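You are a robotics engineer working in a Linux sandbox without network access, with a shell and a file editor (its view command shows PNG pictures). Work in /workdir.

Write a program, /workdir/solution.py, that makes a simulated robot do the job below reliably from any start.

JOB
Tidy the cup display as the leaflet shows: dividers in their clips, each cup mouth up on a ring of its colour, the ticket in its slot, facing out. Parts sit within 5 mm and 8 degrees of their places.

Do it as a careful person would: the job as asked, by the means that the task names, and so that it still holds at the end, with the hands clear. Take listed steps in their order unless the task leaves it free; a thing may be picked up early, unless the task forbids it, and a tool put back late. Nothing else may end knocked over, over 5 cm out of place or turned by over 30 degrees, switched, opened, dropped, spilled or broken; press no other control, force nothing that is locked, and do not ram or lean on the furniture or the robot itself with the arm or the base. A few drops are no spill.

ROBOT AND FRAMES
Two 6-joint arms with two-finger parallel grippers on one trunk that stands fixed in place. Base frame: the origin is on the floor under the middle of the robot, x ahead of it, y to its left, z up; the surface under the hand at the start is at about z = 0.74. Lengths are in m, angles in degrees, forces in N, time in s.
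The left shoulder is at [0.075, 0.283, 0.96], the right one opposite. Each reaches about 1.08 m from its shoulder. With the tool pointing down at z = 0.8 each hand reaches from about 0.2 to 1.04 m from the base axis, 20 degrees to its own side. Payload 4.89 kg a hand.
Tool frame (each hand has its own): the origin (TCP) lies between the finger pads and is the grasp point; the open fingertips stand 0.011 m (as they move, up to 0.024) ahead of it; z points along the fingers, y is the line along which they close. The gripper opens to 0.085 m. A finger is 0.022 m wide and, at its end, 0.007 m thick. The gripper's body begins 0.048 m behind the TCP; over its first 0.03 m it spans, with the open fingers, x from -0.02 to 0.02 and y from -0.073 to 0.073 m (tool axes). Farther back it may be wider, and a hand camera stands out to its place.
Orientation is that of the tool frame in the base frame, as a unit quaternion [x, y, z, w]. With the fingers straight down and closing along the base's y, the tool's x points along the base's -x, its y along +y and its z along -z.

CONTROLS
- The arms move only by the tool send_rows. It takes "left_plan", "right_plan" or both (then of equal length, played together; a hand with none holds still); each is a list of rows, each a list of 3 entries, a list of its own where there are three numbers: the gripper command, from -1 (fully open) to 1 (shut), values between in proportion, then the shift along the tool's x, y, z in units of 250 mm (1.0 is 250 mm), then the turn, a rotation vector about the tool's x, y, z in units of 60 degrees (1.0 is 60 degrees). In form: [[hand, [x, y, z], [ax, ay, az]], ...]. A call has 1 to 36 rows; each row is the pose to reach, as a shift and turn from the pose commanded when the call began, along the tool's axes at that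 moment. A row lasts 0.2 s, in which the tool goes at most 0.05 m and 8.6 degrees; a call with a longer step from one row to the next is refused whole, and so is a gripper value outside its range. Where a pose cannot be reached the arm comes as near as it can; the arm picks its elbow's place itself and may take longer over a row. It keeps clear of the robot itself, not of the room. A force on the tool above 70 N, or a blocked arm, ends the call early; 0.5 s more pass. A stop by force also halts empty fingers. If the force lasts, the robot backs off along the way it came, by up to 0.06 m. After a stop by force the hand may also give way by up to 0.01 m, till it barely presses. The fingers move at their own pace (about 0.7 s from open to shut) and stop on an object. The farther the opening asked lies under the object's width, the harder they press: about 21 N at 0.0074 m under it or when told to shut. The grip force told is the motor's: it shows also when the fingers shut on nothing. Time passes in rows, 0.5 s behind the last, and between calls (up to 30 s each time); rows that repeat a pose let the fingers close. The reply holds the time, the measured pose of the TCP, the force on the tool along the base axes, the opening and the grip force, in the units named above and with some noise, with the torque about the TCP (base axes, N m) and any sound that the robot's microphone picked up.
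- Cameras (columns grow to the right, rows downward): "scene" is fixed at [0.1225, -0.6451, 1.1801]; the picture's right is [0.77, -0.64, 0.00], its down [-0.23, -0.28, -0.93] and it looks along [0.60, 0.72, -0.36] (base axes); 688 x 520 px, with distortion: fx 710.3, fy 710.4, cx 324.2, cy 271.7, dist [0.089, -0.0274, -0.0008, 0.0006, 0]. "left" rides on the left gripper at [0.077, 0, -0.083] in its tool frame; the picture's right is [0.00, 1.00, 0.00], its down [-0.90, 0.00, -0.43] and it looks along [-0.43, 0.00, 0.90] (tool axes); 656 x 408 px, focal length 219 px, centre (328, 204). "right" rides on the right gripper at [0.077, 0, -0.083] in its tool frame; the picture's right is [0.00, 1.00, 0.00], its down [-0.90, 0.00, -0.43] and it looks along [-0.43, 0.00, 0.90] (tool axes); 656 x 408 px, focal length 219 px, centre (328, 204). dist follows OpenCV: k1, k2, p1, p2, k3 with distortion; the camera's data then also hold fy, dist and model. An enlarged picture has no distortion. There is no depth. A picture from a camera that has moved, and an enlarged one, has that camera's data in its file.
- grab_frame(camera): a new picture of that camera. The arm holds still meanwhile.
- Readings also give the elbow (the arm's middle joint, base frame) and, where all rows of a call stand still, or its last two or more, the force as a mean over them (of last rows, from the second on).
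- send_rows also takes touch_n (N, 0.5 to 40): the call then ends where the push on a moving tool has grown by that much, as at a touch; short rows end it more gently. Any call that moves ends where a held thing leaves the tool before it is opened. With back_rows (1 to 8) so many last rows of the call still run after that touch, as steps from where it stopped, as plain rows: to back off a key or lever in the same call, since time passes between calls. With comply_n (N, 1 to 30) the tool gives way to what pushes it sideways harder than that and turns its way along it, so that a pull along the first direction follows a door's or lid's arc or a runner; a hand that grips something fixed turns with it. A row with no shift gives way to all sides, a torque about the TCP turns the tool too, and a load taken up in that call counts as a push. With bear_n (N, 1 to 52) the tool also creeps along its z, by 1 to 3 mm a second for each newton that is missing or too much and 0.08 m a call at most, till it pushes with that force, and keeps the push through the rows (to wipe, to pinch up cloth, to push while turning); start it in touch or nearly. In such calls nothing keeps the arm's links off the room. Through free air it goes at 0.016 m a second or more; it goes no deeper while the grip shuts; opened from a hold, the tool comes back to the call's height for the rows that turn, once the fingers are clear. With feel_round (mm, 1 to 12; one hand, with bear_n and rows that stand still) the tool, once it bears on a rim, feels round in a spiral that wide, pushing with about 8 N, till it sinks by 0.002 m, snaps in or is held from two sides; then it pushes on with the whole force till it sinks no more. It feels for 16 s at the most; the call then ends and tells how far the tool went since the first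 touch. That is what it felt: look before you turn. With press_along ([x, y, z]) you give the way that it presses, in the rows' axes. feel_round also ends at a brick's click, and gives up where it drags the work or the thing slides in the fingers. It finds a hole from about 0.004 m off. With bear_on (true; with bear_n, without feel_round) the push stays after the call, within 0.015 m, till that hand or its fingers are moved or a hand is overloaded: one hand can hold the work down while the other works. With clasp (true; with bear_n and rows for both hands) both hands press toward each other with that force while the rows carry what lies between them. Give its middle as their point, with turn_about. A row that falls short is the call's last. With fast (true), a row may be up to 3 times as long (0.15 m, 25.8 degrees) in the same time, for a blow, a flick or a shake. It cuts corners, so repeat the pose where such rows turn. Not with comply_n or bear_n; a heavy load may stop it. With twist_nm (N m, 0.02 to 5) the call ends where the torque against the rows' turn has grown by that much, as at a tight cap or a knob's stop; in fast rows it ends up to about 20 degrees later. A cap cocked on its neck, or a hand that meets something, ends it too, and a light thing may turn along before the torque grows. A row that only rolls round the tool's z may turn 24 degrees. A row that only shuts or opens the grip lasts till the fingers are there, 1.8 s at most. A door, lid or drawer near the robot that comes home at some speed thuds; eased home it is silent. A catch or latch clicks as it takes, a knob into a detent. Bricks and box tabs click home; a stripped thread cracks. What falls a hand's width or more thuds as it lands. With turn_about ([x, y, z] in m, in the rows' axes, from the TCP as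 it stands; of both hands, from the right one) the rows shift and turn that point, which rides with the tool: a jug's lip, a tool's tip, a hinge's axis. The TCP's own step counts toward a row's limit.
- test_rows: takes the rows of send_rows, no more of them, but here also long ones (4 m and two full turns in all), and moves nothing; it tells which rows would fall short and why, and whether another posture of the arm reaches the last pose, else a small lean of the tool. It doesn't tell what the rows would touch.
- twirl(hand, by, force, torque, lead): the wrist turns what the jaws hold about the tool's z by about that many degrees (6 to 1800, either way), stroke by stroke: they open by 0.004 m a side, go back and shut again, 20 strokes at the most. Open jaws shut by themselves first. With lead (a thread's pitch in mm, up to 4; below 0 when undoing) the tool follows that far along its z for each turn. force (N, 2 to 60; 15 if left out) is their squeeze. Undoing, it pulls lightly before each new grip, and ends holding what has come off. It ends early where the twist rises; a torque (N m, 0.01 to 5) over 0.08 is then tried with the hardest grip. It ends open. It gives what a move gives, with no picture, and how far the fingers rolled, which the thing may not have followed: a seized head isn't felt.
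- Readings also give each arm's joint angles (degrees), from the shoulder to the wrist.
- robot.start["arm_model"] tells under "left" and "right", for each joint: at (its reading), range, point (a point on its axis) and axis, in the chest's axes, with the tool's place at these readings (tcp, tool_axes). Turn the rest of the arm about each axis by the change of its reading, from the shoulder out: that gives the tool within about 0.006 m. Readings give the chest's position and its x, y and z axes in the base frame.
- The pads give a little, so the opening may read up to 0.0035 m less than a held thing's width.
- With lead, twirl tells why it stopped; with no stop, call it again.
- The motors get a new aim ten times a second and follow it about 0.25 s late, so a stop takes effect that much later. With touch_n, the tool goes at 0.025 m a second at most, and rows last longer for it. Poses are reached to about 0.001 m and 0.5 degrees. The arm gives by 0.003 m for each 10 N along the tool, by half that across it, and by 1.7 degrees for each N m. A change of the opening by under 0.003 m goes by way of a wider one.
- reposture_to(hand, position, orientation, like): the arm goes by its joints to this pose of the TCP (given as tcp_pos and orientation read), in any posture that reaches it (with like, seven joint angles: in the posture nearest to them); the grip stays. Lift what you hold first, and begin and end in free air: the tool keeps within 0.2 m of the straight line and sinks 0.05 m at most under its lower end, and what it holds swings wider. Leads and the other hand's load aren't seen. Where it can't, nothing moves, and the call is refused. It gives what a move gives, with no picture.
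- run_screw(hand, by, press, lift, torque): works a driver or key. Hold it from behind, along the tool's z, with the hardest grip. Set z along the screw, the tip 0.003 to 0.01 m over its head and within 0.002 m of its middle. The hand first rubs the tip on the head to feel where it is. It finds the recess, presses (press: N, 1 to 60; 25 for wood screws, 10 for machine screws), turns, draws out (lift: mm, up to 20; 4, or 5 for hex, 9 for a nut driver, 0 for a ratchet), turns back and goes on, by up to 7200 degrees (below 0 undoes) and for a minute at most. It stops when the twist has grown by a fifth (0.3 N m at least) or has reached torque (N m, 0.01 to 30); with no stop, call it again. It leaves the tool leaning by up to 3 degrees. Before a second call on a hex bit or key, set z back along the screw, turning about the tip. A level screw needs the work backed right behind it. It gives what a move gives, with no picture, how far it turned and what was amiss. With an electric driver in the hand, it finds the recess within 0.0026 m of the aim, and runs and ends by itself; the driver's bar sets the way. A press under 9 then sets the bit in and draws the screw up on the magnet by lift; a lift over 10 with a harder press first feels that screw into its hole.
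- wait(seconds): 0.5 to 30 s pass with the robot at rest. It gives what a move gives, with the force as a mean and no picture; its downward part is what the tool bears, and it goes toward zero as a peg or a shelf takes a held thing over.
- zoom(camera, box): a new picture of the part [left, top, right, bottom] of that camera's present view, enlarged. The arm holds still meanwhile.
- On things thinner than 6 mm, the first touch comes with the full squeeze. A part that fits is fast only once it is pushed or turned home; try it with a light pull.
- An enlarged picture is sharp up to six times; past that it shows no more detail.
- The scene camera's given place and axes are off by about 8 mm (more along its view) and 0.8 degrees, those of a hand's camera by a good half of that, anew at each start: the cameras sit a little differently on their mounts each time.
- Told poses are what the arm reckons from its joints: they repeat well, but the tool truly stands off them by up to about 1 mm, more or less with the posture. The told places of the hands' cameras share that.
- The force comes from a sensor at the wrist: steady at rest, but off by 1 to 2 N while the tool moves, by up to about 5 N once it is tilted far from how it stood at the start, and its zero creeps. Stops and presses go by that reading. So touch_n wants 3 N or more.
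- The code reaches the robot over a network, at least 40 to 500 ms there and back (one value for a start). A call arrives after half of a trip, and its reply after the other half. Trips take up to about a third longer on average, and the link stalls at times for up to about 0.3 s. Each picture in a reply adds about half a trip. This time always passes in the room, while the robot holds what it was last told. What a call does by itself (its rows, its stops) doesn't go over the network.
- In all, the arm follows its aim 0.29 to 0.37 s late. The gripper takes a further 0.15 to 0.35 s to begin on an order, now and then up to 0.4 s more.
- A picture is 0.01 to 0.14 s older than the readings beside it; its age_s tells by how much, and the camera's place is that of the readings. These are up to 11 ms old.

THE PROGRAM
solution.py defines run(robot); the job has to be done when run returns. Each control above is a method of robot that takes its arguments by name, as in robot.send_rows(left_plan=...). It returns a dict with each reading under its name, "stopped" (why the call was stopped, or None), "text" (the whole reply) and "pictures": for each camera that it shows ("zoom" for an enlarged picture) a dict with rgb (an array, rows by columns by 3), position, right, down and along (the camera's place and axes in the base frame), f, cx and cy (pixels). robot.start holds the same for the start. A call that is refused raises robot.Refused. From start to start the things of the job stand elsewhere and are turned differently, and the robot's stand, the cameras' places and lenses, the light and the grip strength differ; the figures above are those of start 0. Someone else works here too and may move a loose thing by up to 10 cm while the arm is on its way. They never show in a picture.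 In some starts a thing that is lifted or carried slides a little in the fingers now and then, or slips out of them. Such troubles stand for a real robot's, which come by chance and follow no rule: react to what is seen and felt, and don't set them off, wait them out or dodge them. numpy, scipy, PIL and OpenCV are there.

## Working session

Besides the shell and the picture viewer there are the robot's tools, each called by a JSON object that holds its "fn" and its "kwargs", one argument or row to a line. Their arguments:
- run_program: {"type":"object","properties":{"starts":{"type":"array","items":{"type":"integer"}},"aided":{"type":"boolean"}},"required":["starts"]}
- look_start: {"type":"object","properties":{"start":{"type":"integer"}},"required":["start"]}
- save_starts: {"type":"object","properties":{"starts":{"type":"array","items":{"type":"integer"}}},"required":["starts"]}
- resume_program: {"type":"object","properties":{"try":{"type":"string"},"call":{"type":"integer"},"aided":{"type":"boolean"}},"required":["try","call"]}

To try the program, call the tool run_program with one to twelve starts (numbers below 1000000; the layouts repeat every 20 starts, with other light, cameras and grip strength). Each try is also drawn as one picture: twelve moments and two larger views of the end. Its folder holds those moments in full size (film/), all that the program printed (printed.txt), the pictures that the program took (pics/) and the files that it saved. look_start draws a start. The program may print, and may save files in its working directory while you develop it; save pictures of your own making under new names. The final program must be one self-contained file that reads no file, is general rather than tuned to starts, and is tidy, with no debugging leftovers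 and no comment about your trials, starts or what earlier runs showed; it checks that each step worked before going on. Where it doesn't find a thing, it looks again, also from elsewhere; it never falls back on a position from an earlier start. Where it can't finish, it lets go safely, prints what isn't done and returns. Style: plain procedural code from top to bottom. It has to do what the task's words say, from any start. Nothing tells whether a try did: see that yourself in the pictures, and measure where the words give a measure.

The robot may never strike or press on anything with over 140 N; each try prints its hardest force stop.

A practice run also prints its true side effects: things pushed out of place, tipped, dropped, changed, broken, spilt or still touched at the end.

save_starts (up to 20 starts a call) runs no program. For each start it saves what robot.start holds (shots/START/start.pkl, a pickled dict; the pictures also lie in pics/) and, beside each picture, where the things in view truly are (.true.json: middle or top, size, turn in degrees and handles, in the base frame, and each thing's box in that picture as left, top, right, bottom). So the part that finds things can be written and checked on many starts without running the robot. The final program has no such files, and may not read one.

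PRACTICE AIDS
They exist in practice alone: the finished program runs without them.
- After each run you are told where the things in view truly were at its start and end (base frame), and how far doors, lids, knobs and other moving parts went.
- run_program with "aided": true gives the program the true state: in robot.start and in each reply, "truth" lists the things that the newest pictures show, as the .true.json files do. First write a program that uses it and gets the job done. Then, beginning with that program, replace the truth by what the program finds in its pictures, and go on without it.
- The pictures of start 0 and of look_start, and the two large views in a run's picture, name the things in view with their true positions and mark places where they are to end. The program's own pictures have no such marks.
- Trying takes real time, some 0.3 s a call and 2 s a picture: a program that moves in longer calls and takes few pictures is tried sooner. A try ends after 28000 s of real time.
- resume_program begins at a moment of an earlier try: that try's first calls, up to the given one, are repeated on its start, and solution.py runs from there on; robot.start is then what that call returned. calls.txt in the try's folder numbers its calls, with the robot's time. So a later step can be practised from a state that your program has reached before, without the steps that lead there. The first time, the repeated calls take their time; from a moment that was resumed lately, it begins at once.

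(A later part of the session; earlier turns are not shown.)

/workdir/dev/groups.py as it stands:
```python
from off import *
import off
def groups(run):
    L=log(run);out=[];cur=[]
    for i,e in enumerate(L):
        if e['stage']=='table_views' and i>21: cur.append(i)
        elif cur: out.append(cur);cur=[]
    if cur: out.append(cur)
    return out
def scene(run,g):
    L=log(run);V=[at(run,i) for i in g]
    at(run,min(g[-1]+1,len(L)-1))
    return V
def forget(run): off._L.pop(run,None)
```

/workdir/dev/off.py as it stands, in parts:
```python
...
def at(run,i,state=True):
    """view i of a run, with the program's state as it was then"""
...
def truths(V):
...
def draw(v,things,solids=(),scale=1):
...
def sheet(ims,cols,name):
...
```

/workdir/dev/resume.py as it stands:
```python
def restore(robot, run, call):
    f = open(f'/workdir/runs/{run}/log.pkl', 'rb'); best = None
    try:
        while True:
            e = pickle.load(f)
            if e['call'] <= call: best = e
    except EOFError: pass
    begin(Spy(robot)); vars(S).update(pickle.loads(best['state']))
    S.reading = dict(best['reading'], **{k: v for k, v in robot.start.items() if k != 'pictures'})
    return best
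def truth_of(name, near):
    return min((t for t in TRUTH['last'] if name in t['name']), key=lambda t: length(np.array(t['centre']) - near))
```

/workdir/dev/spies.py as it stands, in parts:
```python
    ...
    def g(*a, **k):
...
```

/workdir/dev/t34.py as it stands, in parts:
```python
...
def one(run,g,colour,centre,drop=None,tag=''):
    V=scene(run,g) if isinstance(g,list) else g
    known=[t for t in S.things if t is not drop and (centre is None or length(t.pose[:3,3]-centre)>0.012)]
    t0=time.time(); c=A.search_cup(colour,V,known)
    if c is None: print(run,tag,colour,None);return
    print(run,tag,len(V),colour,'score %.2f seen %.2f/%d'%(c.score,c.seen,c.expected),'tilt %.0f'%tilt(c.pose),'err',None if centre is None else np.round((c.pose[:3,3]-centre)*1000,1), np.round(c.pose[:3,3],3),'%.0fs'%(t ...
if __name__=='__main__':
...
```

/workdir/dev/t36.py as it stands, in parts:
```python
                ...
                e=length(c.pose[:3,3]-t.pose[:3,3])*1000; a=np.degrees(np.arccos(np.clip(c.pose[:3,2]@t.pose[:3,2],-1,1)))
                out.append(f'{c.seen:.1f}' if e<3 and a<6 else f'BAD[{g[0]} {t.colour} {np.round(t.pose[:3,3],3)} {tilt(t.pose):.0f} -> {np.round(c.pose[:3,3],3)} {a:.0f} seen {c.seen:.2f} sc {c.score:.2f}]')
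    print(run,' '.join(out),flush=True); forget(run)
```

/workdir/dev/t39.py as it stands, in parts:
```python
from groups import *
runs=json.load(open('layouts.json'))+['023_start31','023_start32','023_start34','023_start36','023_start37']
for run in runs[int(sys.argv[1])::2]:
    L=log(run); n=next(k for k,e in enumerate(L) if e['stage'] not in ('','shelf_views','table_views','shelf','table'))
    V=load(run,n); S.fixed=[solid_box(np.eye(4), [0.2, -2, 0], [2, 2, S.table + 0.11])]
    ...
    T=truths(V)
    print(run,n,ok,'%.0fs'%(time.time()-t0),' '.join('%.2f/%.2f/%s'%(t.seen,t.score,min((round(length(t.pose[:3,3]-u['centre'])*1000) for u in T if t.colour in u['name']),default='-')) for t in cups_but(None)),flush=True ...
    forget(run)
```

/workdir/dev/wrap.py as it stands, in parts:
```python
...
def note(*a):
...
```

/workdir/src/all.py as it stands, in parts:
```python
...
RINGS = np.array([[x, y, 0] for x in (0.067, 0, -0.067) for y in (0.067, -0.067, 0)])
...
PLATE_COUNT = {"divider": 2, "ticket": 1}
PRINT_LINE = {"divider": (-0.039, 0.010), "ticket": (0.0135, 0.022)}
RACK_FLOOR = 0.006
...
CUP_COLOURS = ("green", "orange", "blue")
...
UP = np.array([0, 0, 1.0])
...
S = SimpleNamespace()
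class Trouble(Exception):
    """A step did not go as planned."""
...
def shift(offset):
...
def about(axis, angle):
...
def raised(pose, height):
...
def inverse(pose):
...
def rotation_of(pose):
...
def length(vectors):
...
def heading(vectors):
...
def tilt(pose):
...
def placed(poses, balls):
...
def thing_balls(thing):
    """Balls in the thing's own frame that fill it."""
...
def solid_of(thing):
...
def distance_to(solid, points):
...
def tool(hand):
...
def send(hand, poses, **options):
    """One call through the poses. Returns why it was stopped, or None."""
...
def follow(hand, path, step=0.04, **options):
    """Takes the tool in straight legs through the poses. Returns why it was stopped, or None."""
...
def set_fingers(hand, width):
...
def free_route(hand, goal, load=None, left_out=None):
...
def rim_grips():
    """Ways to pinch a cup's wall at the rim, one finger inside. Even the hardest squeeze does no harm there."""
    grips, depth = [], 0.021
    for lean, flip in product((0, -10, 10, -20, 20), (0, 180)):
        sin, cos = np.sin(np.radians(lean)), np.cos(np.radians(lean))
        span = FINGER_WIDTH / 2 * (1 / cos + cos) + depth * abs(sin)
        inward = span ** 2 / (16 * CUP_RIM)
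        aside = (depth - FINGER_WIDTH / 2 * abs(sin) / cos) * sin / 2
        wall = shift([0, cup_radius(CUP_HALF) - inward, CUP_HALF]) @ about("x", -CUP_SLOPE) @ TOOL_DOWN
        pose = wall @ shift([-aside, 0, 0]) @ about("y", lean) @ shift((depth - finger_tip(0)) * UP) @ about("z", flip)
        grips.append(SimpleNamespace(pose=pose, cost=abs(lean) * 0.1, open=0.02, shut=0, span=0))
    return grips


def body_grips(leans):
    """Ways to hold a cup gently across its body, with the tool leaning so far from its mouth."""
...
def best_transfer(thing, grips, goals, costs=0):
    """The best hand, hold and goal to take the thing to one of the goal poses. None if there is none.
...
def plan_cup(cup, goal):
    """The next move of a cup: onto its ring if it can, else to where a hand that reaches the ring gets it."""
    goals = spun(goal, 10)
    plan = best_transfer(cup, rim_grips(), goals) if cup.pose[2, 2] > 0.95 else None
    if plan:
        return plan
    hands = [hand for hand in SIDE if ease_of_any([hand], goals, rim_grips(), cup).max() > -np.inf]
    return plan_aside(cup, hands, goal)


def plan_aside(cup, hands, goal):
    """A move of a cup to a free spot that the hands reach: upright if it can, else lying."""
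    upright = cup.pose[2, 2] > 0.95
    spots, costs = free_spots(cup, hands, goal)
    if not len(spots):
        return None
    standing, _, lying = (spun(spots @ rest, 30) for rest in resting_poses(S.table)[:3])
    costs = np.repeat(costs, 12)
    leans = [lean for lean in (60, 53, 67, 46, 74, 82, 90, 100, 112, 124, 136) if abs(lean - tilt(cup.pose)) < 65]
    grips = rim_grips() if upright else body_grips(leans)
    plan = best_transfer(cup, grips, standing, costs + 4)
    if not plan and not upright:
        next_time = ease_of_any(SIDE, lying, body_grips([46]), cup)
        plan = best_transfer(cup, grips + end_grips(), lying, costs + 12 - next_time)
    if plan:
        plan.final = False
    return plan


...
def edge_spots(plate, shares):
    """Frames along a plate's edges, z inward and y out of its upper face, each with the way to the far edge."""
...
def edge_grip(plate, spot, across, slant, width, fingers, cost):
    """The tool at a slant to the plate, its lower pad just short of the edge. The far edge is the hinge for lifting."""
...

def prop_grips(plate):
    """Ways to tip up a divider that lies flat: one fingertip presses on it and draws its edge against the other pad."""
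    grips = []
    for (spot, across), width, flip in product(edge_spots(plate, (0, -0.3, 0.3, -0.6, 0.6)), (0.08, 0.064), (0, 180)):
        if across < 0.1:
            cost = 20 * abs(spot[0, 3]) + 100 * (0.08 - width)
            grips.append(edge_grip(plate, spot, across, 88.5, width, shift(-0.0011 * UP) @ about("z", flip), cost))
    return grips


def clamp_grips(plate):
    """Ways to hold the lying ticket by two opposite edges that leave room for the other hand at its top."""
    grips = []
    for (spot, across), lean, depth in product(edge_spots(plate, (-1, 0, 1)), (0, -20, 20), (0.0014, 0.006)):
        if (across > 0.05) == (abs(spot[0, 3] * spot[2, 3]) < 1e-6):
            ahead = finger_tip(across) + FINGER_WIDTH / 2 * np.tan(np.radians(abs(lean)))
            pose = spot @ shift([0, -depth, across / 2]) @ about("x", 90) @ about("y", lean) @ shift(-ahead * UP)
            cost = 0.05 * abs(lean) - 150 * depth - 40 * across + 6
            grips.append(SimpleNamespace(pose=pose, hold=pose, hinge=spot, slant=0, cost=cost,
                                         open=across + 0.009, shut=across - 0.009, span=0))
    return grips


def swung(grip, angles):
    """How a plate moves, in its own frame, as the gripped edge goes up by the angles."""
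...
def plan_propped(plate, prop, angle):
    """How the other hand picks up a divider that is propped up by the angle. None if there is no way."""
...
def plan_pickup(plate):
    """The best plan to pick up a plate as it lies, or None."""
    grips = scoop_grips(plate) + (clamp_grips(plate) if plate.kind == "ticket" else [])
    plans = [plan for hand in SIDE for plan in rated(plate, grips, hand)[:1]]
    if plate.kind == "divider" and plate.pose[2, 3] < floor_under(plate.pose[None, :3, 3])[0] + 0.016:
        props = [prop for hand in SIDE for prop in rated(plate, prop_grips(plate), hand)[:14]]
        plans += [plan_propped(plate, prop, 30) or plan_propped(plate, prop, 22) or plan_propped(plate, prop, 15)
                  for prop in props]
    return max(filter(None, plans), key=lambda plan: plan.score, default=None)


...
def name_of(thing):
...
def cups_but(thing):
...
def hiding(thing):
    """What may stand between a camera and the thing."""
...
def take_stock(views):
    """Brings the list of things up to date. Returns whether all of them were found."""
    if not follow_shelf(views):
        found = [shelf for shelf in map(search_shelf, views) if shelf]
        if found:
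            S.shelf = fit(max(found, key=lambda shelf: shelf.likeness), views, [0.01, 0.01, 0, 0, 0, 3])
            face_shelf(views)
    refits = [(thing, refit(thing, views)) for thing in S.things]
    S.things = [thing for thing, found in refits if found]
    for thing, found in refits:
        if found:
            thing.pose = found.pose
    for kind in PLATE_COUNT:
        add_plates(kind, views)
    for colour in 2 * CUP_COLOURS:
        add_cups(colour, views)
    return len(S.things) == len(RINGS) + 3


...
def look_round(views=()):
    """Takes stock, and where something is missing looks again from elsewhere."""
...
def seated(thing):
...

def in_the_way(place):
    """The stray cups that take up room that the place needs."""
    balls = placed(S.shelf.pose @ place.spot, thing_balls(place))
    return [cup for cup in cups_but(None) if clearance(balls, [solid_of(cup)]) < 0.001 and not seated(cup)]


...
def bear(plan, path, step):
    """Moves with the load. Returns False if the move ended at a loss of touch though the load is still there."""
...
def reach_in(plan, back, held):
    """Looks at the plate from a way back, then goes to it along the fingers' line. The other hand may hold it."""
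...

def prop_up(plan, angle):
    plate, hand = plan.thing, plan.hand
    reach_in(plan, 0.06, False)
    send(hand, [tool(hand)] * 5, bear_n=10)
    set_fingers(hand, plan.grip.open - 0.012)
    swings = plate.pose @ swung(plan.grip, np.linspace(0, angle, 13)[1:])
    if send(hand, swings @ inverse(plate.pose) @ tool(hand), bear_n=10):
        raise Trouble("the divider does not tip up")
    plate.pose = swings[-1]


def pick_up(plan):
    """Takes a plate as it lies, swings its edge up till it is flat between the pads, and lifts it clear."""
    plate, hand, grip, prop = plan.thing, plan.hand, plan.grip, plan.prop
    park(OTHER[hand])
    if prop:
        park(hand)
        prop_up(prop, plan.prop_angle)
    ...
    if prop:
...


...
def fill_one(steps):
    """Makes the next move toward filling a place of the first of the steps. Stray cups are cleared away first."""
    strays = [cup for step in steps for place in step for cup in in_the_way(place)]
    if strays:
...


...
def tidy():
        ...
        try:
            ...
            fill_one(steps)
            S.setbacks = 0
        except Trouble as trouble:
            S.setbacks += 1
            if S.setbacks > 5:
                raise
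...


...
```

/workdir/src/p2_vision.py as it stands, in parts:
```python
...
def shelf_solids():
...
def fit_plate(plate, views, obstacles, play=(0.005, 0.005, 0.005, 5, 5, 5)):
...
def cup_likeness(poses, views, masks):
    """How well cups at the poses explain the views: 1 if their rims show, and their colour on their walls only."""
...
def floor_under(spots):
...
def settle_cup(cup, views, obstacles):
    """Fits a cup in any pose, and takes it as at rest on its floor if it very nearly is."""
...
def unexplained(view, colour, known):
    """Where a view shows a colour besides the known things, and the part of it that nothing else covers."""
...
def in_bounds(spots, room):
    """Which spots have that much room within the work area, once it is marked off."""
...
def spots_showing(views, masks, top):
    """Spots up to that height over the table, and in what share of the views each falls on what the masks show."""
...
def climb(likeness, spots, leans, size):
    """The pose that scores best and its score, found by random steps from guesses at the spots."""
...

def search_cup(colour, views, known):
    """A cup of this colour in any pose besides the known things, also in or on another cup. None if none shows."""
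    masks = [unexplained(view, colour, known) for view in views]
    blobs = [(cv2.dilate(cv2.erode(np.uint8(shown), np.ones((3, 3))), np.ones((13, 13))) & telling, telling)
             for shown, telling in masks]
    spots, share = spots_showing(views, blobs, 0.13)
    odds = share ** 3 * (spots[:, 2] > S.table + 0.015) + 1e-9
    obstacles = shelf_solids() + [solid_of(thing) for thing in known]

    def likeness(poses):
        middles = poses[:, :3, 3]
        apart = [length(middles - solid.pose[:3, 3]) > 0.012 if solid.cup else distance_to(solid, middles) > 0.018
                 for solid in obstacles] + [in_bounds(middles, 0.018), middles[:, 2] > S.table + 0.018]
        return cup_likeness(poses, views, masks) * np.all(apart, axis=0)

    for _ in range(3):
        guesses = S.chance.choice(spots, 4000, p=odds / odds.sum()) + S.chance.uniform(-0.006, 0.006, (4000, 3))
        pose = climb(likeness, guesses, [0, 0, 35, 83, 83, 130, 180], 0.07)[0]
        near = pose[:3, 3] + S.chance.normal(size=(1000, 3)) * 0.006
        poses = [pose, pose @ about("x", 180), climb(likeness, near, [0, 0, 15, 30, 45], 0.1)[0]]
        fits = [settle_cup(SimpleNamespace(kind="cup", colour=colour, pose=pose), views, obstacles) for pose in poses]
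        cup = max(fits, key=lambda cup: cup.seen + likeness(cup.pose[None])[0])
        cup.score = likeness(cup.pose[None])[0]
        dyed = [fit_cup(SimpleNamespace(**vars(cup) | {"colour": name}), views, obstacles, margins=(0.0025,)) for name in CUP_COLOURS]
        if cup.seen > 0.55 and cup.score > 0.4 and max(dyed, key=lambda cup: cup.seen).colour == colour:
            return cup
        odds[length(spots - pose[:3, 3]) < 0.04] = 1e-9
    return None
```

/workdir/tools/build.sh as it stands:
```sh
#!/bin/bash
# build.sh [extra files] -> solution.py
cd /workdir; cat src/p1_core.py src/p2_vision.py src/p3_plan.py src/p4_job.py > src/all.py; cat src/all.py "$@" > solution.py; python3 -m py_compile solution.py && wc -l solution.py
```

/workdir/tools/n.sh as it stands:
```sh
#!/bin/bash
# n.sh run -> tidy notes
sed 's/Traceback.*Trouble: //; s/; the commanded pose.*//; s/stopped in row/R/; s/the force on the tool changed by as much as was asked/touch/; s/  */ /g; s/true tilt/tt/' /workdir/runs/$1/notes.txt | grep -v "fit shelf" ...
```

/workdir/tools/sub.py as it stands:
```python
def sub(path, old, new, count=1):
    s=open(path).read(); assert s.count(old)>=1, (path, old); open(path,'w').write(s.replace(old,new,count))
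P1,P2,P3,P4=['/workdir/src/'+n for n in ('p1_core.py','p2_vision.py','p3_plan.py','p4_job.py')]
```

```bash
cd /workdir && python3 - <<'E'
import sys; sys.path.insert(0,'/workdir/tools')
from sub import *
s=open(P2).read()
a=s.index('def search_cup(')
s=s[:a]+'''def search_cup(colour, views, known):
    """A cup of this colour in any pose besides the known things, also in or on another cup. None if none shows."""
    masks = [unexplained(view, colour, known) for view in views]
    blobs = [(cv2.dilate(cv2.erode(np.uint8(shown), np.ones((3, 3))), np.ones((13, 13))) & telling, telling)
             for shown, telling in masks]
    spots, share = spots_showing(views, blobs, 0.13)
    odds = share ** 3 * (spots[:, 2] > S.table + 0.015) + 1e-9
    obstacles = shelf_solids() + [solid_of(thing) for thing in known]

    def likeness(poses):
        middles = poses[:, :3, 3]
        apart = [length(middles - solid.pose[:3, 3]) > 0.012 if solid.cup else distance_to(solid, middles) > 0.018
                 for solid in obstacles] + [in_bounds(middles, 0.018), middles[:, 2] > S.table + 0.018]
        return cup_likeness(poses, views, masks) * np.all(apart, axis=0)

    def merit(cup):
        return cup.seen + likeness(cup.pose[None])[0]

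    def settled(colour, pose):
        return settle_cup(SimpleNamespace(kind="cup", colour=colour, pose=pose), views, obstacles)

    for _ in range(3):
        guesses = S.chance.choice(spots, 4000, p=odds / odds.sum()) + S.chance.uniform(-0.006, 0.006, (4000, 3))
        pose = climb(likeness, guesses, [0, 0, 35, 83, 83, 130, 180], 0.07)[0]
        mouth_up = climb(likeness, S.chance.normal(pose[:3, 3], 0.006, (1000, 3)), [0, 0, 15, 30, 45], 0.1)[0]
        cup = max((settled(colour, guess) for guess in (pose, pose @ about("x", 180), mouth_up)), key=merit)
        if cup.seen > 0.45 and merit(cup) > 1.08:
            if all(settled(other, cup.pose).seen < cup.seen for other in CUP_COLOURS if other != colour):
                return cup
        odds[length(spots - pose[:3, 3]) < 0.04] = 1e-9
    return None
'''
open(P2,'w').write(s)
E
tools/build.sh; cd dev; sed -i "s/n=next(k for k,e in enumerate(L) if e\['stage'\] not in ('','shelf_views','table_views','shelf','table'))/n=min(22,len(L))/; s/'%.2f\/%.2f\/%s'%(t.seen,t.score,/'%.2f\/%s'%(t.seen,/; s/^runs=json.load(open('layouts.json'))+/runs=['034_start135','032_start107','026_start6']+/" t39.py;  sed -i "s/'score %.2f seen %.2f\/%d'%(c.score,c.seen/'seen %.2f\/%d'%(c.seen/" t34.py; sed -i "s/ sc {c.score:.2f}//" t36.py
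(python3 t39.py 0 > /tmp/a0.txt 2>&1 & python3 t39.py 1 > /tmp/a1.txt 2>&1; wait); cat /tmp/a0.txt /tmp/a1.txt; python3 t34.py | cut -c1-110
```

```text
2057 solution.py
034_start135 22 False 43s 0.83/1 0.94/1 0.85/1 0.93/1 0.80/1 0.93/1 0.85/1 0.87/1 0.81/1
026_start6 22 True 53s 0.73/0 0.67/1 0.83/1 0.92/1 0.74/1 0.96/1 0.83/1 0.74/1 0.90/1
023_start32 no stages {''}
023_start36 no stages {''}
032_start107 22 False 46s 0.93/1 0.80/0 0.58/0 0.91/1 0.78/1 0.94/1 0.89/0 0.89/1 0.77/0
023_start31 no stages {''}
023_start34 no stages {''}
023_start37 no stages {''}
034_start133  10 green seen 0.94/408 tilt 0 err [-0.4 -0.7  0.6] [ 0.613 -0.019  0.847] 2s
034_start133  20 green seen 0.91/702 tilt 1 err [-0.4 -0.7  0.6] [ 0.613 -0.019  0.847] 4s
034_start133  10 green seen 0.85/415 tilt 13 err [-0.  -0.9  0.6] [0.61  0.    0.788] 2s
034_start133  20 green seen 0.84/802 tilt 13 err [ 0.1 -1.   0.7] [0.61  0.    0.788] 4s
034_start133  10 green seen 0.96/268 tilt 0 err [-0.5 -0.6  0.5] [ 0.463 -0.031  0.771] 2s
034_start133  20 green seen 0.92/547 tilt 0 err [-0.4 -0.6  0.5] [ 0.464 -0.031  0.771] 5s
034_start133 wrong colour orange None
034_start133 wrong colour blue None
034_start133  10 green seen 0.95/267 tilt 0 err [-0.5 -0.5  0.5] [ 0.464 -0.031  0.771] 2s
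034_start133  20 green seen 0.92/577 tilt 0 err [-0.4 -0.5  0.5] [ 0.464 -0.031  0.771] 5s
034_start123  10 orange seen 0.95/426 tilt 36 err [ 0.4 -0.   0.8] [0.605 0.037 0.833] 2s
034_start123  20 orange seen 0.94/620 tilt 36 err [0.4 0.2 0.7] [0.605 0.037 0.833] 4s
034_start123 wrong colour green None
034_start123 wrong colour blue None
034_start123  10 orange seen 0.96/373 tilt 35 err [ 0.8 -0.5  1.1] [0.615 0.043 0.833] 2s
034_start123  20 orange seen 0.94/592 tilt 35 err [ 0.8 -0.2  0.8] [0.615 0.043 0.833] 4s
034_start123  green None
034_start123  green None
043_start123  10 orange seen 0.89/383 tilt 0 err [ 0.4 -0.2  0. ] [0.642 0.154 0.789] 3s
043_start123  20 orange seen 0.97/697 tilt 0 err [ 0.6 -0.3  0.1] [0.643 0.154 0.789] 5s
043_start123 wrong colour green None
043_start123 wrong colour blue None
```

```bash
cd /workdir && python3 - <<'E'
import sys; sys.path.insert(0,'/workdir/tools')
from sub import *
sub(P3,'''    """Ways to pinch a cup's wall at the rim, one finger inside. Even the hardest squeeze does no harm there."""
    grips, depth = [], 0.021
    for lean, flip in product((0, -10, 10, -20, 20), (0, 180)):
''','''    """Ways to pinch a cup's wall at the rim, one finger inside. Even the hardest squeeze does no harm there.

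    The shallow one is for a cup that sits in another.
    """
    grips, ways = [], [(0.021, lean, abs(lean) * 0.1) for lean in (0, -10, 10, -20, 20)] + [(0.012, 0, 5)]
    for (depth, lean, cost), flip in product(ways, (0, 180)):
''')
sub(P3,"pose=pose, cost=abs(lean) * 0.1, open=0.02","pose=pose, cost=cost, open=0.02")
sub(P3,"plan = best_transfer(cup, rim_grips(), goals) if cup.pose[2, 2] > 0.95 else None","plan = best_transfer(cup, rim_grips(), goals) if tilt(cup.pose) < 50 else None")
sub(P3,'''    grips = rim_grips() if upright else body_grips(leans)
    plan = best_transfer(cup, grips, standing, costs + 4)
''','''    grips = [] if upright else body_grips(leans)
    plan = best_transfer(cup, grips + (rim_grips() if tilt(cup.pose) < 50 else []), standing, costs + 4)
''')
sub(P4,'''def in_the_way(place):
    """The stray cups that take up room that the place needs."""
''','''def strays_on_shelf():
    return [cup for cup in cups_but(None) if floor_under(cup.pose[None, :3, 3])[0] > S.table and not seated(cup)]


def in_the_way(place):
    """The stray cups that take up room that the place needs."""
''')
sub(P4,"strays = [cup for step in steps for place in step for cup in in_the_way(place)]","strays = strays_on_shelf() + [cup for step in steps for place in step for cup in in_the_way(place)]")
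sub(P4,'''            S.setbacks = 0
        except''','''            S.setbacks = 0
            if len(S.things) < PART_COUNT:
                look_round()
        except''')
sub(P4,"return len(S.things) == len(RINGS) + 3","return len(S.things) == PART_COUNT")
sub(P1,'''PRINT_LINE =''','''PART_COUNT = len(RINGS) + sum(PLATE_COUNT.values())
PRINT_LINE =''')
E
tools/n.sh 034_start121 190 | grep -v STOCK | sed -n '8,75p'
```

```text
[c81 v34 t176] fit divider seen 0.75/118 moved [-1.1 0.6 0. ] 0.0
[c83 v35 t179] read True
[c83 v35 t179] == PICKUP divider right slant 0 open 0.0105 shut 0 [ 92. 0. -51.] toollean 90 score -16.1 prop [ 0. 14. -8.] at [699.2 -37.5 753.4] tilt 90.0 | err [ 0.2 -0.5 0.4] tt 90 yaw -
[c86 v36 t201] fit divider seen 0.81/80 moved [0. 0. 0.] 0.0
[c88 v36 t204] reached left [-0.2 -0.1 -0.3] [-0.1 0.1 0.9] at [699.2 -37.5 753.4] tilt 90.0 | err [ 0.2 -0.5 0.4] tt 90 yaw -6.0
[c91 v36 t207] !! R 4 (left hand): the held thing left the tool
[c91 v36 t208] TROUBLE the divider does not tip up | 
[c119 v48 t272] fit divider seen 0.97/99 moved [ 0.7 -1.4 -1.4] 1.3
[c119 v48 t272] fit divider seen 0.73/118 moved [-1.2 0.6 0. ] 0.0
[c121 v49 t275] read True
[c121 v49 t275] == PICKUP divider right slant 0 open 0.0105 shut 0 [ 92. 0. -51.] toollean 90 score -16.4 prop [-28. 14. -8.] at [699.8 -36.5 753.4] tilt 90.0 | err [-0.2 -0.5 0.4] tt 90 yaw
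[c124 v50 t299] fit divider seen 0.70/60 moved [0. 0. 0.] 0.0
[c126 v50 t302] reached left [ 0.2 -0. -0.3] [0.4 0. 0.5] at [699.8 -36.5 753.4] tilt 90.0 | err [-0.2 -0.5 0.4] tt 90 yaw -6.0
[c129 v50 t306] !! R 4 (left hand): the held thing left the tool
[c129 v50 t307] TROUBLE the divider does not tip up | 
[c157 v62 t371] fit divider seen 0.97/99 moved [ 0.5 -1.4 -1.4] 1.2
[c157 v62 t371] fit divider seen 0.74/117 moved [-1.1 0.7 0. ] 0.1
[c159 v63 t373] read True
[c159 v63 t373] == PICKUP divider left slant 20 open 0.0193 shut 0 [-49. 0. 51.] toollean 72 score -17.0 prop [28. 14. 8.] at [700.3 -33.3 753.4] tilt 90.0 | err [-0.7 -0.3 0.4] tt 90 yaw -6
[c162 v64 t394] fit divider seen 0.87/84 moved [ 0. -0. 0.] 0.0
[c164 v64 t397] reached right [ 0.1 -0.3 -0.5] [-0.3 -0.1 1.2] at [700.3 -33.3 753.4] tilt 90.0 | err [-0.7 -0.3 0.4] tt 90 yaw -6.0
[c167 v64 t404] propped 0.0712 16.8 [-0.1 1. 20.7]
[c170 v66 t410] fit divider seen 0.96/107 moved [ 0.7 -1.2 -2.2] 1.3
[c172 v66 t412] !! R 1 (left hand): touch
[c172 v66 t413] TROUBLE the fingers don't get at the divider | 
[c203 v78 t487] fit divider seen 0.96/100 moved [ 2. -1.9 -1.4] 1.2
[c203 v78 t487] fit divider seen 0.73/115 moved [-1.2 0.7 0. ] 0.1
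[c205 v79 t490] read True
[c205 v79 t490] == PICKUP divider left slant 35 open 0.0281 shut 0 [94. 0. 50.] toollean 59 score -17.2 prop [-28. 14. 8.] at [698.8 -34.1 753.4] tilt 90.0 | err [-0.2 -0.1 0.4] tt 90 yaw -6
[c208 v80 t513] fit divider seen 0.90/60 moved [ 0. -0. 0.] 0.0
[c210 v80 t516] reached right [ 0.2 -0.2 0.5] [-0.1 1.5 1.6] at [698.8 -34.1 753.4] tilt 90.0 | err [-0.2 -0.1 0.4] tt 90 yaw -6.0
[c213 v80 t520] !! R 12 (right hand): the held thing left the tool
[c213 v80 t523] TROUBLE the divider does not tip up | 
[c241 v92 t586] fit divider seen 0.99/97 moved [ 0.6 -1.6 -1.4] 1.3
[c241 v92 t586] fit divider seen 0.72/116 moved [-1.1 0.6 -0. ] 0.1
[c243 v93 t589] read True
[c243 v93 t589] == PICKUP divider right slant 0 open 0.0105 shut 0 [ 92. 0. -51.] toollean 90 score -16.7 prop [ 0. 14. -8.] at [698.7 -42. 753.4] tilt 90.0 | err [-0.3 -0. 0.4] tt 90 yaw -6
[c246 v94 t614] fit divider seen 0.82/80 moved [-0. 0. 0.] 0.0
[c248 v94 t618] reached left [ 0.1 -0.2 0.3] [ 0. -0.1 1. ] at [698.7 -42. 753.4] tilt 90.0 | err [-0.3 -0. 0.4] tt 90 yaw -6.0
[c251 v94 t621] !! R 4 (left hand): the held thing left the tool
[c251 v94 t623] TROUBLE NoneType: None | 
```

```bash
cd /workdir && tools/build.sh; sed -n '168,175p' runs/034_start121/calls.txt | cut -c1-200; cd dev; cat > t40.py <<'E'
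from off import *
run='034_start121'
V=[at(run,65),at(run,66)]
p=min((t for t in S.things if t.kind=='divider'),key=lambda t:t.pose[2,3] if tilt(t.pose)>20 else 9)
print(p.pose[:3,3],tilt(p.pose),[(t['centre'],t['tilt'],t['yaw']) for t in truths(V) if 'divider' in t['name']])
f=fit_plate(p,V,hiding(p),[0.002,0.002,0.002,3,1,1]); print(f.pose[:3,3],tilt(f.pose),f.seen, heading(f.pose[:3,0]))
for v in V: print(v.hand,v.tool[:3,3],v.tool[:3,2])
sheet([draw(v,[f]) for v in V],2,'a')
E
python3 t40.py; grep -n "c172" ../runs/034_start121/notes.txt | cut -c1-400
```

```text
2067 solution.py
168 410.1 s send_rows
169 410.2 s grab_frame
170 410.4 s grab_frame
171 411.6 s send_rows
172 413.4 s send_rows
173 414.9 s send_rows
174 417.0 s send_rows
175 418.5 s send_rows
[ 0.7   -0.04   0.776] 60.00000000000001 [([0.7, -0.041, 0.774], 61, -6.0), ([0.665, -0.395, 0.791], 0, 0.0)]
[ 0.7   -0.041  0.773] 61.16335666692461 0.9626168224299065 174.25907034340844
left [0.78  0.024 0.846] [-0.485 -0.528 -0.697]
right [ 0.672 -0.038  0.792] [ 0.059  0.459 -0.887]
37:[c172 v66 t412]    !! stopped in row 1 (left hand): the force on the tool changed by as much as was asked; the commanded pose now lies on the row's line, as far along as the tool got ["stopped in row 1 (left hand): the force on the tool changed by as much as was asked; the commanded pose now lies on the row's line, as far along as the tool got"]
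38:[c172 v66 t413] TROUBLE Traceback (most recent call last): |   File "solution.py", line 2072, in g |     r = f(*a, **k) |   File "solution.py", line 1793, in reach_in |     raise Trouble(f"the fingers don't get at the {plate.kind}") | <run_path>.Trouble: the fingers don't get at the divider | 
```

View /workdir/view/a.png

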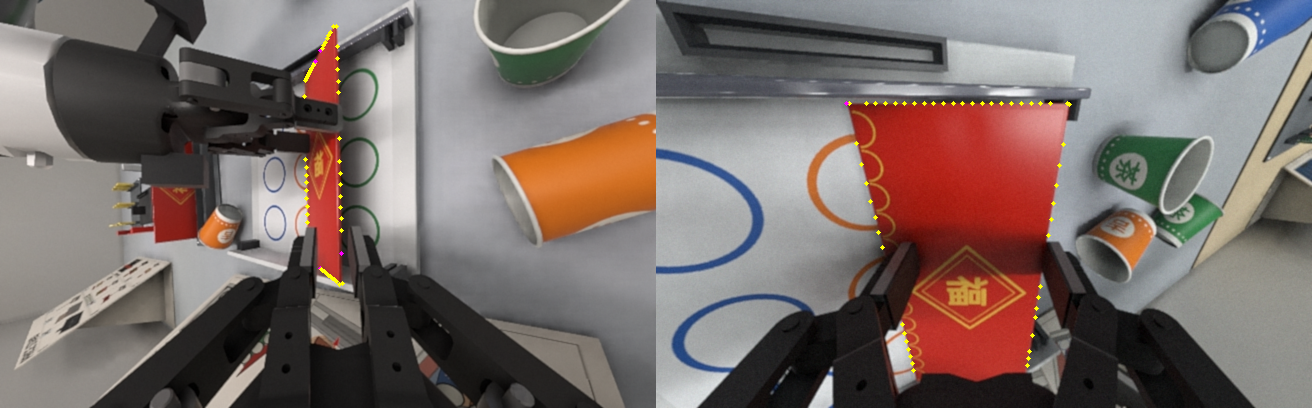

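```bash
cd /workdir && python3 - <<'E'
import sys; sys.path.insert(0,'/workdir/tools')
from sub import *
s=open(P3).read()
a=s.index('def prop_grips'); b=s.index('def clamp_grips')
s=s[:a]+'''def prop_grips(plate):
    """Ways to tip up a divider that lies flat: one fingertip presses on it and draws its edge against the other pad.

    The pad gets no purchase on the edge at its foot.
    """
    grips = []
    for (spot, across), flip in product(edge_spots(plate, (0, -0.3, 0.3, -0.6, 0.6)), (0, 180)):
        if not plate.read or spot[2, 2] < 0.5:
            cost = 20 * abs(inverse(spot)[0, 3]) + 40 * (across - 0.09)
            grips.append(edge_grip(plate, spot, across, 88.5, 0.082, shift(-0.0011 * UP) @ about("z", flip), cost))
    return grips


'''+s[b:]
open(P3,'w').write(s)
sub(P3,"plan_propped(plate, prop, 30) or plan_propped(plate, prop, 22) or plan_propped(plate, prop, 15)","plan_propped(plate, prop, 25) or plan_propped(plate, prop, 19) or plan_propped(plate, prop, 13)")
s=open(P4).read()
a=s.index('def prop_up'); b=s.index('def pick_up')
s=s[:a]+'''def prop_up(plan, angle):
    """Tips the divider up by the angle. It lags behind the hand, which therefore swings a little farther."""
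    plate, hand = plan.thing, plan.hand
    reach_in(plan, 0.06, False)
    send(hand, [tool(hand)] * 5, bear_n=14)
    set_fingers(hand, plan.grip.open - 0.011)
    start, swings = tool(hand), plate.pose @ swung(plan.grip, np.linspace(0, angle + 2, 13)[1:])
    send(hand, swings @ inverse(plate.pose) @ start, bear_n=12)
    if length(rotation_of(inverse(start) @ tool(hand))) < angle - 2:
        raise Trouble("the divider does not tip up")
    plate.pose = plate.pose @ swung(plan.grip, angle)


'''+s[b:]
open(P4,'w').write(s)
E
tools/build.sh; cat tools/case.sh dev/run_case.py dev/cases.py; grep -n "c[0-9]* " runs/034_start121/notes.txt | sed -n '3,12p' | cut -c1-150; cd dev; cat > t41.py <<'E'
from off import *
at('034_start121',35)
p=min((t for t in S.things if t.kind=='divider'),key=lambda t:t.pose[2,3]); p.read=True
at('034_start121',36); p=min((t for t in S.things if t.kind=='divider'),key=lambda t:t.pose[2,3])
print(p.read,[ (np.round(g.hold[:3,3]*1000).tolist(),round(g.cost,1)) for g in prop_grips(p)[::2]])
t0=time.time(); pl=plan_pickup(p); print(time.time()-t0, pl.hand,pl.grip.slant,pl.grip.hold[:3,3],pl.prop_angle,pl.prop.hold[:3,3],pl.score)
E
python3 t41.py
```

```text
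2072 solution.py
#!/bin/bash
cd /workdir; echo "[\"$1\", $2, \"$3\"]" > dev/case.json; tools/build.sh dev/wrap.py dev/spies.py dev/resume.py dev/run_case.py
def run(robot):
    import json
    run_name, call, kind = json.load(open('/workdir/dev/case.json'))
    restore(robot, run_name, call)
    for t in S.things:
        if t.kind != 'cup': t.read = t.kind == 'divider'
    S.holding, S.setbacks = None, 0
    try:
        look_round()
        for _ in range(4):
            try:
                step = [p for st in open_places() for p in st if p.kind == kind]
                fill_one([step])
                print('PLACED', [sits(t, step[0]) for t in things_like(step[0])])
                break
            except Trouble as trouble:
                S.setbacks += 1
                print('Trouble', trouble); get_clear(); look_round()
    except Exception:
        traceback.print_exc()
    dump()
CASES=[('025_start0','divider',75,23),('025_start2','divider',97,30),('026_start1','divider',99,31),('026_start3','divider',75,23),('026_start4','divider',97,30),('026_start5','divider',75,23),('026_start6','divider',75,23),('026_start7','divider',97,30),('026_start8','divider',75,23),('026_start9','divider',97,30),('026_start10','divider',75,23),('026_start19','divider',97,30),
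('026_start1','ticket',132,42),('026_start4','ticket',130,41),('026_start7','ticket',130,41),('026_start9','ticket',130,41),('026_start19','ticket',130,41)]
3:[c42 v21 t82] calib 0.3908308140135779 [ 0.6952 -0.0791  0.7519] -6.24751163152009
4:[c42 v21 t82] STOCK True 12 [('divider', [0.666, -0.395, 0.791], 1), ('divider', [0.666, -0.35, 0.791], 0), ('ticket', [0.645, -0.44, 0.767], 1), ('
5:[c42 v21 t82] == TAKE divider right lean 0 final 1 goal [0.707 0.031 0.797] tilt 0 score -0.4 at [ 665.5 -349.8  790.9] tilt 0.1 | err [ 0.5  0.2 -0
6:[c44 v22 t102]       fit divider seen 0.96/56 moved [-0.  -0.4 -0. ] 0.0
7:[c48 v22 t108]    gripped 0.0028 36.6 under 0
8:[c50 v22 t113] ## INJECT divider 10/17 [ 0.694 -0.088  0.86 ]
9:[c53 v22 t116] TROUBLE Traceback (most recent call last): |   File "solution.py", line 2123, in bear |     return _bear(plan, path, step) |   File "
10:[c77 v32 t165] STOCK True 12 [('divider', [0.666, -0.395, 0.79], 1), ('ticket', [0.646, -0.44, 0.767], 2), ('green cup', [0.504, -0.276, 0.765], 83
11:[c81 v34 t176]       fit divider seen 0.92/106 moved [ 1.  -1.6 -1.2] 1.0
12:[c81 v34 t176]       fit divider seen 0.75/118 moved [-1.1  0.6  0. ] 0.0
True [([0.0, 0.0, 59.0], np.float64(0.0)), ([-28.0, 0.0, 59.0], np.float64(0.6)), ([28.0, 0.0, 59.0], np.float64(0.6)), ([-55.0, 0.0, 59.0], np.float64(1.1)), ([55.0, 0.0, 59.0], np.float64(1.1)), ([119.0, 0.0, 0.0], np.float64(4.8)), ([119.0, 0.0, 10.0], np.float64(5.0)), ([119.0, 0.0, -10.0], np.float64(5.0)), ([119.0, 0.0, 19.0], np.float64(5.2)), ([119.0, 0.0, -19.0], np.float64(5.2)), ([-119.0, 0.0, -0.0], np.float64(4.8)), ([-119.0, 0.0, -10.0], np.float64(5.0)), ([-119.0, 0.0, 10.0], np.float64(5.0)), ([-119.0, 0.0, -19.0], np.float64(5.2)), ([-119.0, 0.0, 19.0], np.float64(5.2))]
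8.163938045501709 left 20 [-0.046  0.     0.051] 25 [0.055 0.013 0.007] -16.777066982052943
```

```bash
cd /workdir && tools/case.sh 034_start121 57 divider
```

```text
2185 solution.py
```

{"fn": "resume_program", "kwargs": {
  "try": "034_start121",
  "call": 55,
  "aided": true
}}

```text
start 121: the program ran to its end; ended at 285 s after 76 calls; force stops 0; side effects: none; picture: runs/044_start121/film.png
truly, at the start (base frame, m): cup display shelf middle [0.686, -0.078, 0.766], turned -96.0 degrees; shelf divider middle [0.665, -0.35, 0.791], turned 0.0 degrees; shelf divider middle [0.665, -0.395, 0.791], turned 0.0 degrees; cup price ticket middle [0.645, -0.44, 0.767], turned -180.0 degrees; blue paper cup middle [0.466, 0.107, 0.765], turned -59.0 degrees; orange paper cup middle [0.442, 0.201, 0.771], turned 103.0 degrees; green paper cup middle [0.661, 0.125, 0.771], turned 85.0 degrees; blue paper cup middle [0.567, 0.235, 0.765], turned -153.0 degrees; orange paper cup middle [0.746, 0.132, 0.765], turned 14.0 degrees; green paper cup middle [0.771, 0.265, 0.765], turned -136.0 degrees; green paper cup middle [0.504, -0.277, 0.765], turned -88.0 degrees; blue paper cup middle [0.456, -0.053, 0.771], turned -135.0 degrees; orange paper cup middle [0.749, -0.282, 0.765], turned 43.0 degrees; cup display leaflet middle [0.934, -0.08, 0.873], turned -90.0 degrees; figure cassette middle [0.74, -0.64, 0.796], turned -90.0 degrees; name plate middle [0.555, -0.61, 0.764], turned -90.0 degrees
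truly, at the end (base frame, m): cup display shelf middle [0.686, -0.078, 0.766], turned -96.0 degrees; shelf divider middle [0.708, 0.031, 0.797], turned -6.0 degrees; shelf divider middle [0.665, -0.395, 0.791], turned 0.0 degrees; cup price ticket middle [0.645, -0.44, 0.767], turned -180.0 degrees; blue paper cup middle [0.466, 0.107, 0.765], turned -59.0 degrees; orange paper cup middle [0.442, 0.201, 0.771], turned 103.0 degrees; green paper cup middle [0.661, 0.125, 0.771], turned 85.0 degrees; blue paper cup middle [0.567, 0.235, 0.765], turned -153.0 degrees; orange paper cup middle [0.746, 0.132, 0.765], turned 14.0 degrees; green paper cup middle [0.771, 0.265, 0.765], turned -136.0 degrees; green paper cup middle [0.504, -0.277, 0.765], turned -88.0 degrees; blue paper cup middle [0.456, -0.053, 0.771], turned -135.0 degrees; orange paper cup middle [0.749, -0.282, 0.765], turned 43.0 degrees; cup display leaflet middle [0.934, -0.08, 0.873], turned -90.0 degrees
PLACED [np.False_, np.True_]
```

```bash
cd /workdir && cp -r src src_045 && cat > dev/inject2.py <<'E'
_carry2 = carry
INJ2 = SimpleNamespace(rng=None, n=0)
def carry(plan):
    if INJ2.rng is None:
        INJ2.rng = np.random.default_rng(int(S.robot.start['pictures']['left']['rgb'].astype(int).sum()))
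    r, sat = INJ2.rng, [c for c in cups_but(plan.thing) if seated(c)]
    if plan.final and plan.thing.kind == 'cup' and len(sat) >= 2 + 2 * INJ2.n and INJ2.n < 4 and not strays_on_shelf()[1:]:
        INJ2.n += 1
        goal = plan.goal
        spot = sat[r.integers(len(sat))].pose[:3, 3] + [*r.normal(size=2) * r.choice([0.006, 0.02, 0.03]), 0.063]
        plan.goal = shift(spot - goal[:3, 3]) @ goal
        try:
            path = free_route(plan.hand, raised(plan.goal @ plan.hold, 0.02), placed(inverse(plan.hold), thing_balls(plan.thing)), plan.thing)
        finally:
            plan.goal = goal
        bear(plan, path[:1], 0.025); bear(plan, [*path[1:], path[-1]], 0.03)
        note('## INJECT', name_of(plan.thing), np.round(plan.thing.pose[:3, 3], 3))
        set_fingers(plan.hand, 0.012)
        follow(plan.hand, [raised(tool(plan.hand), 0.03)])
        set_fingers(plan.hand, 0)
        bear(plan, [tool(plan.hand)], 0.03)
    _carry2(plan)
E
tools/build.sh dev/wrap.py dev/spies.py dev/inject2.py dev/run_full.py
```

```text
2203 solution.py
```

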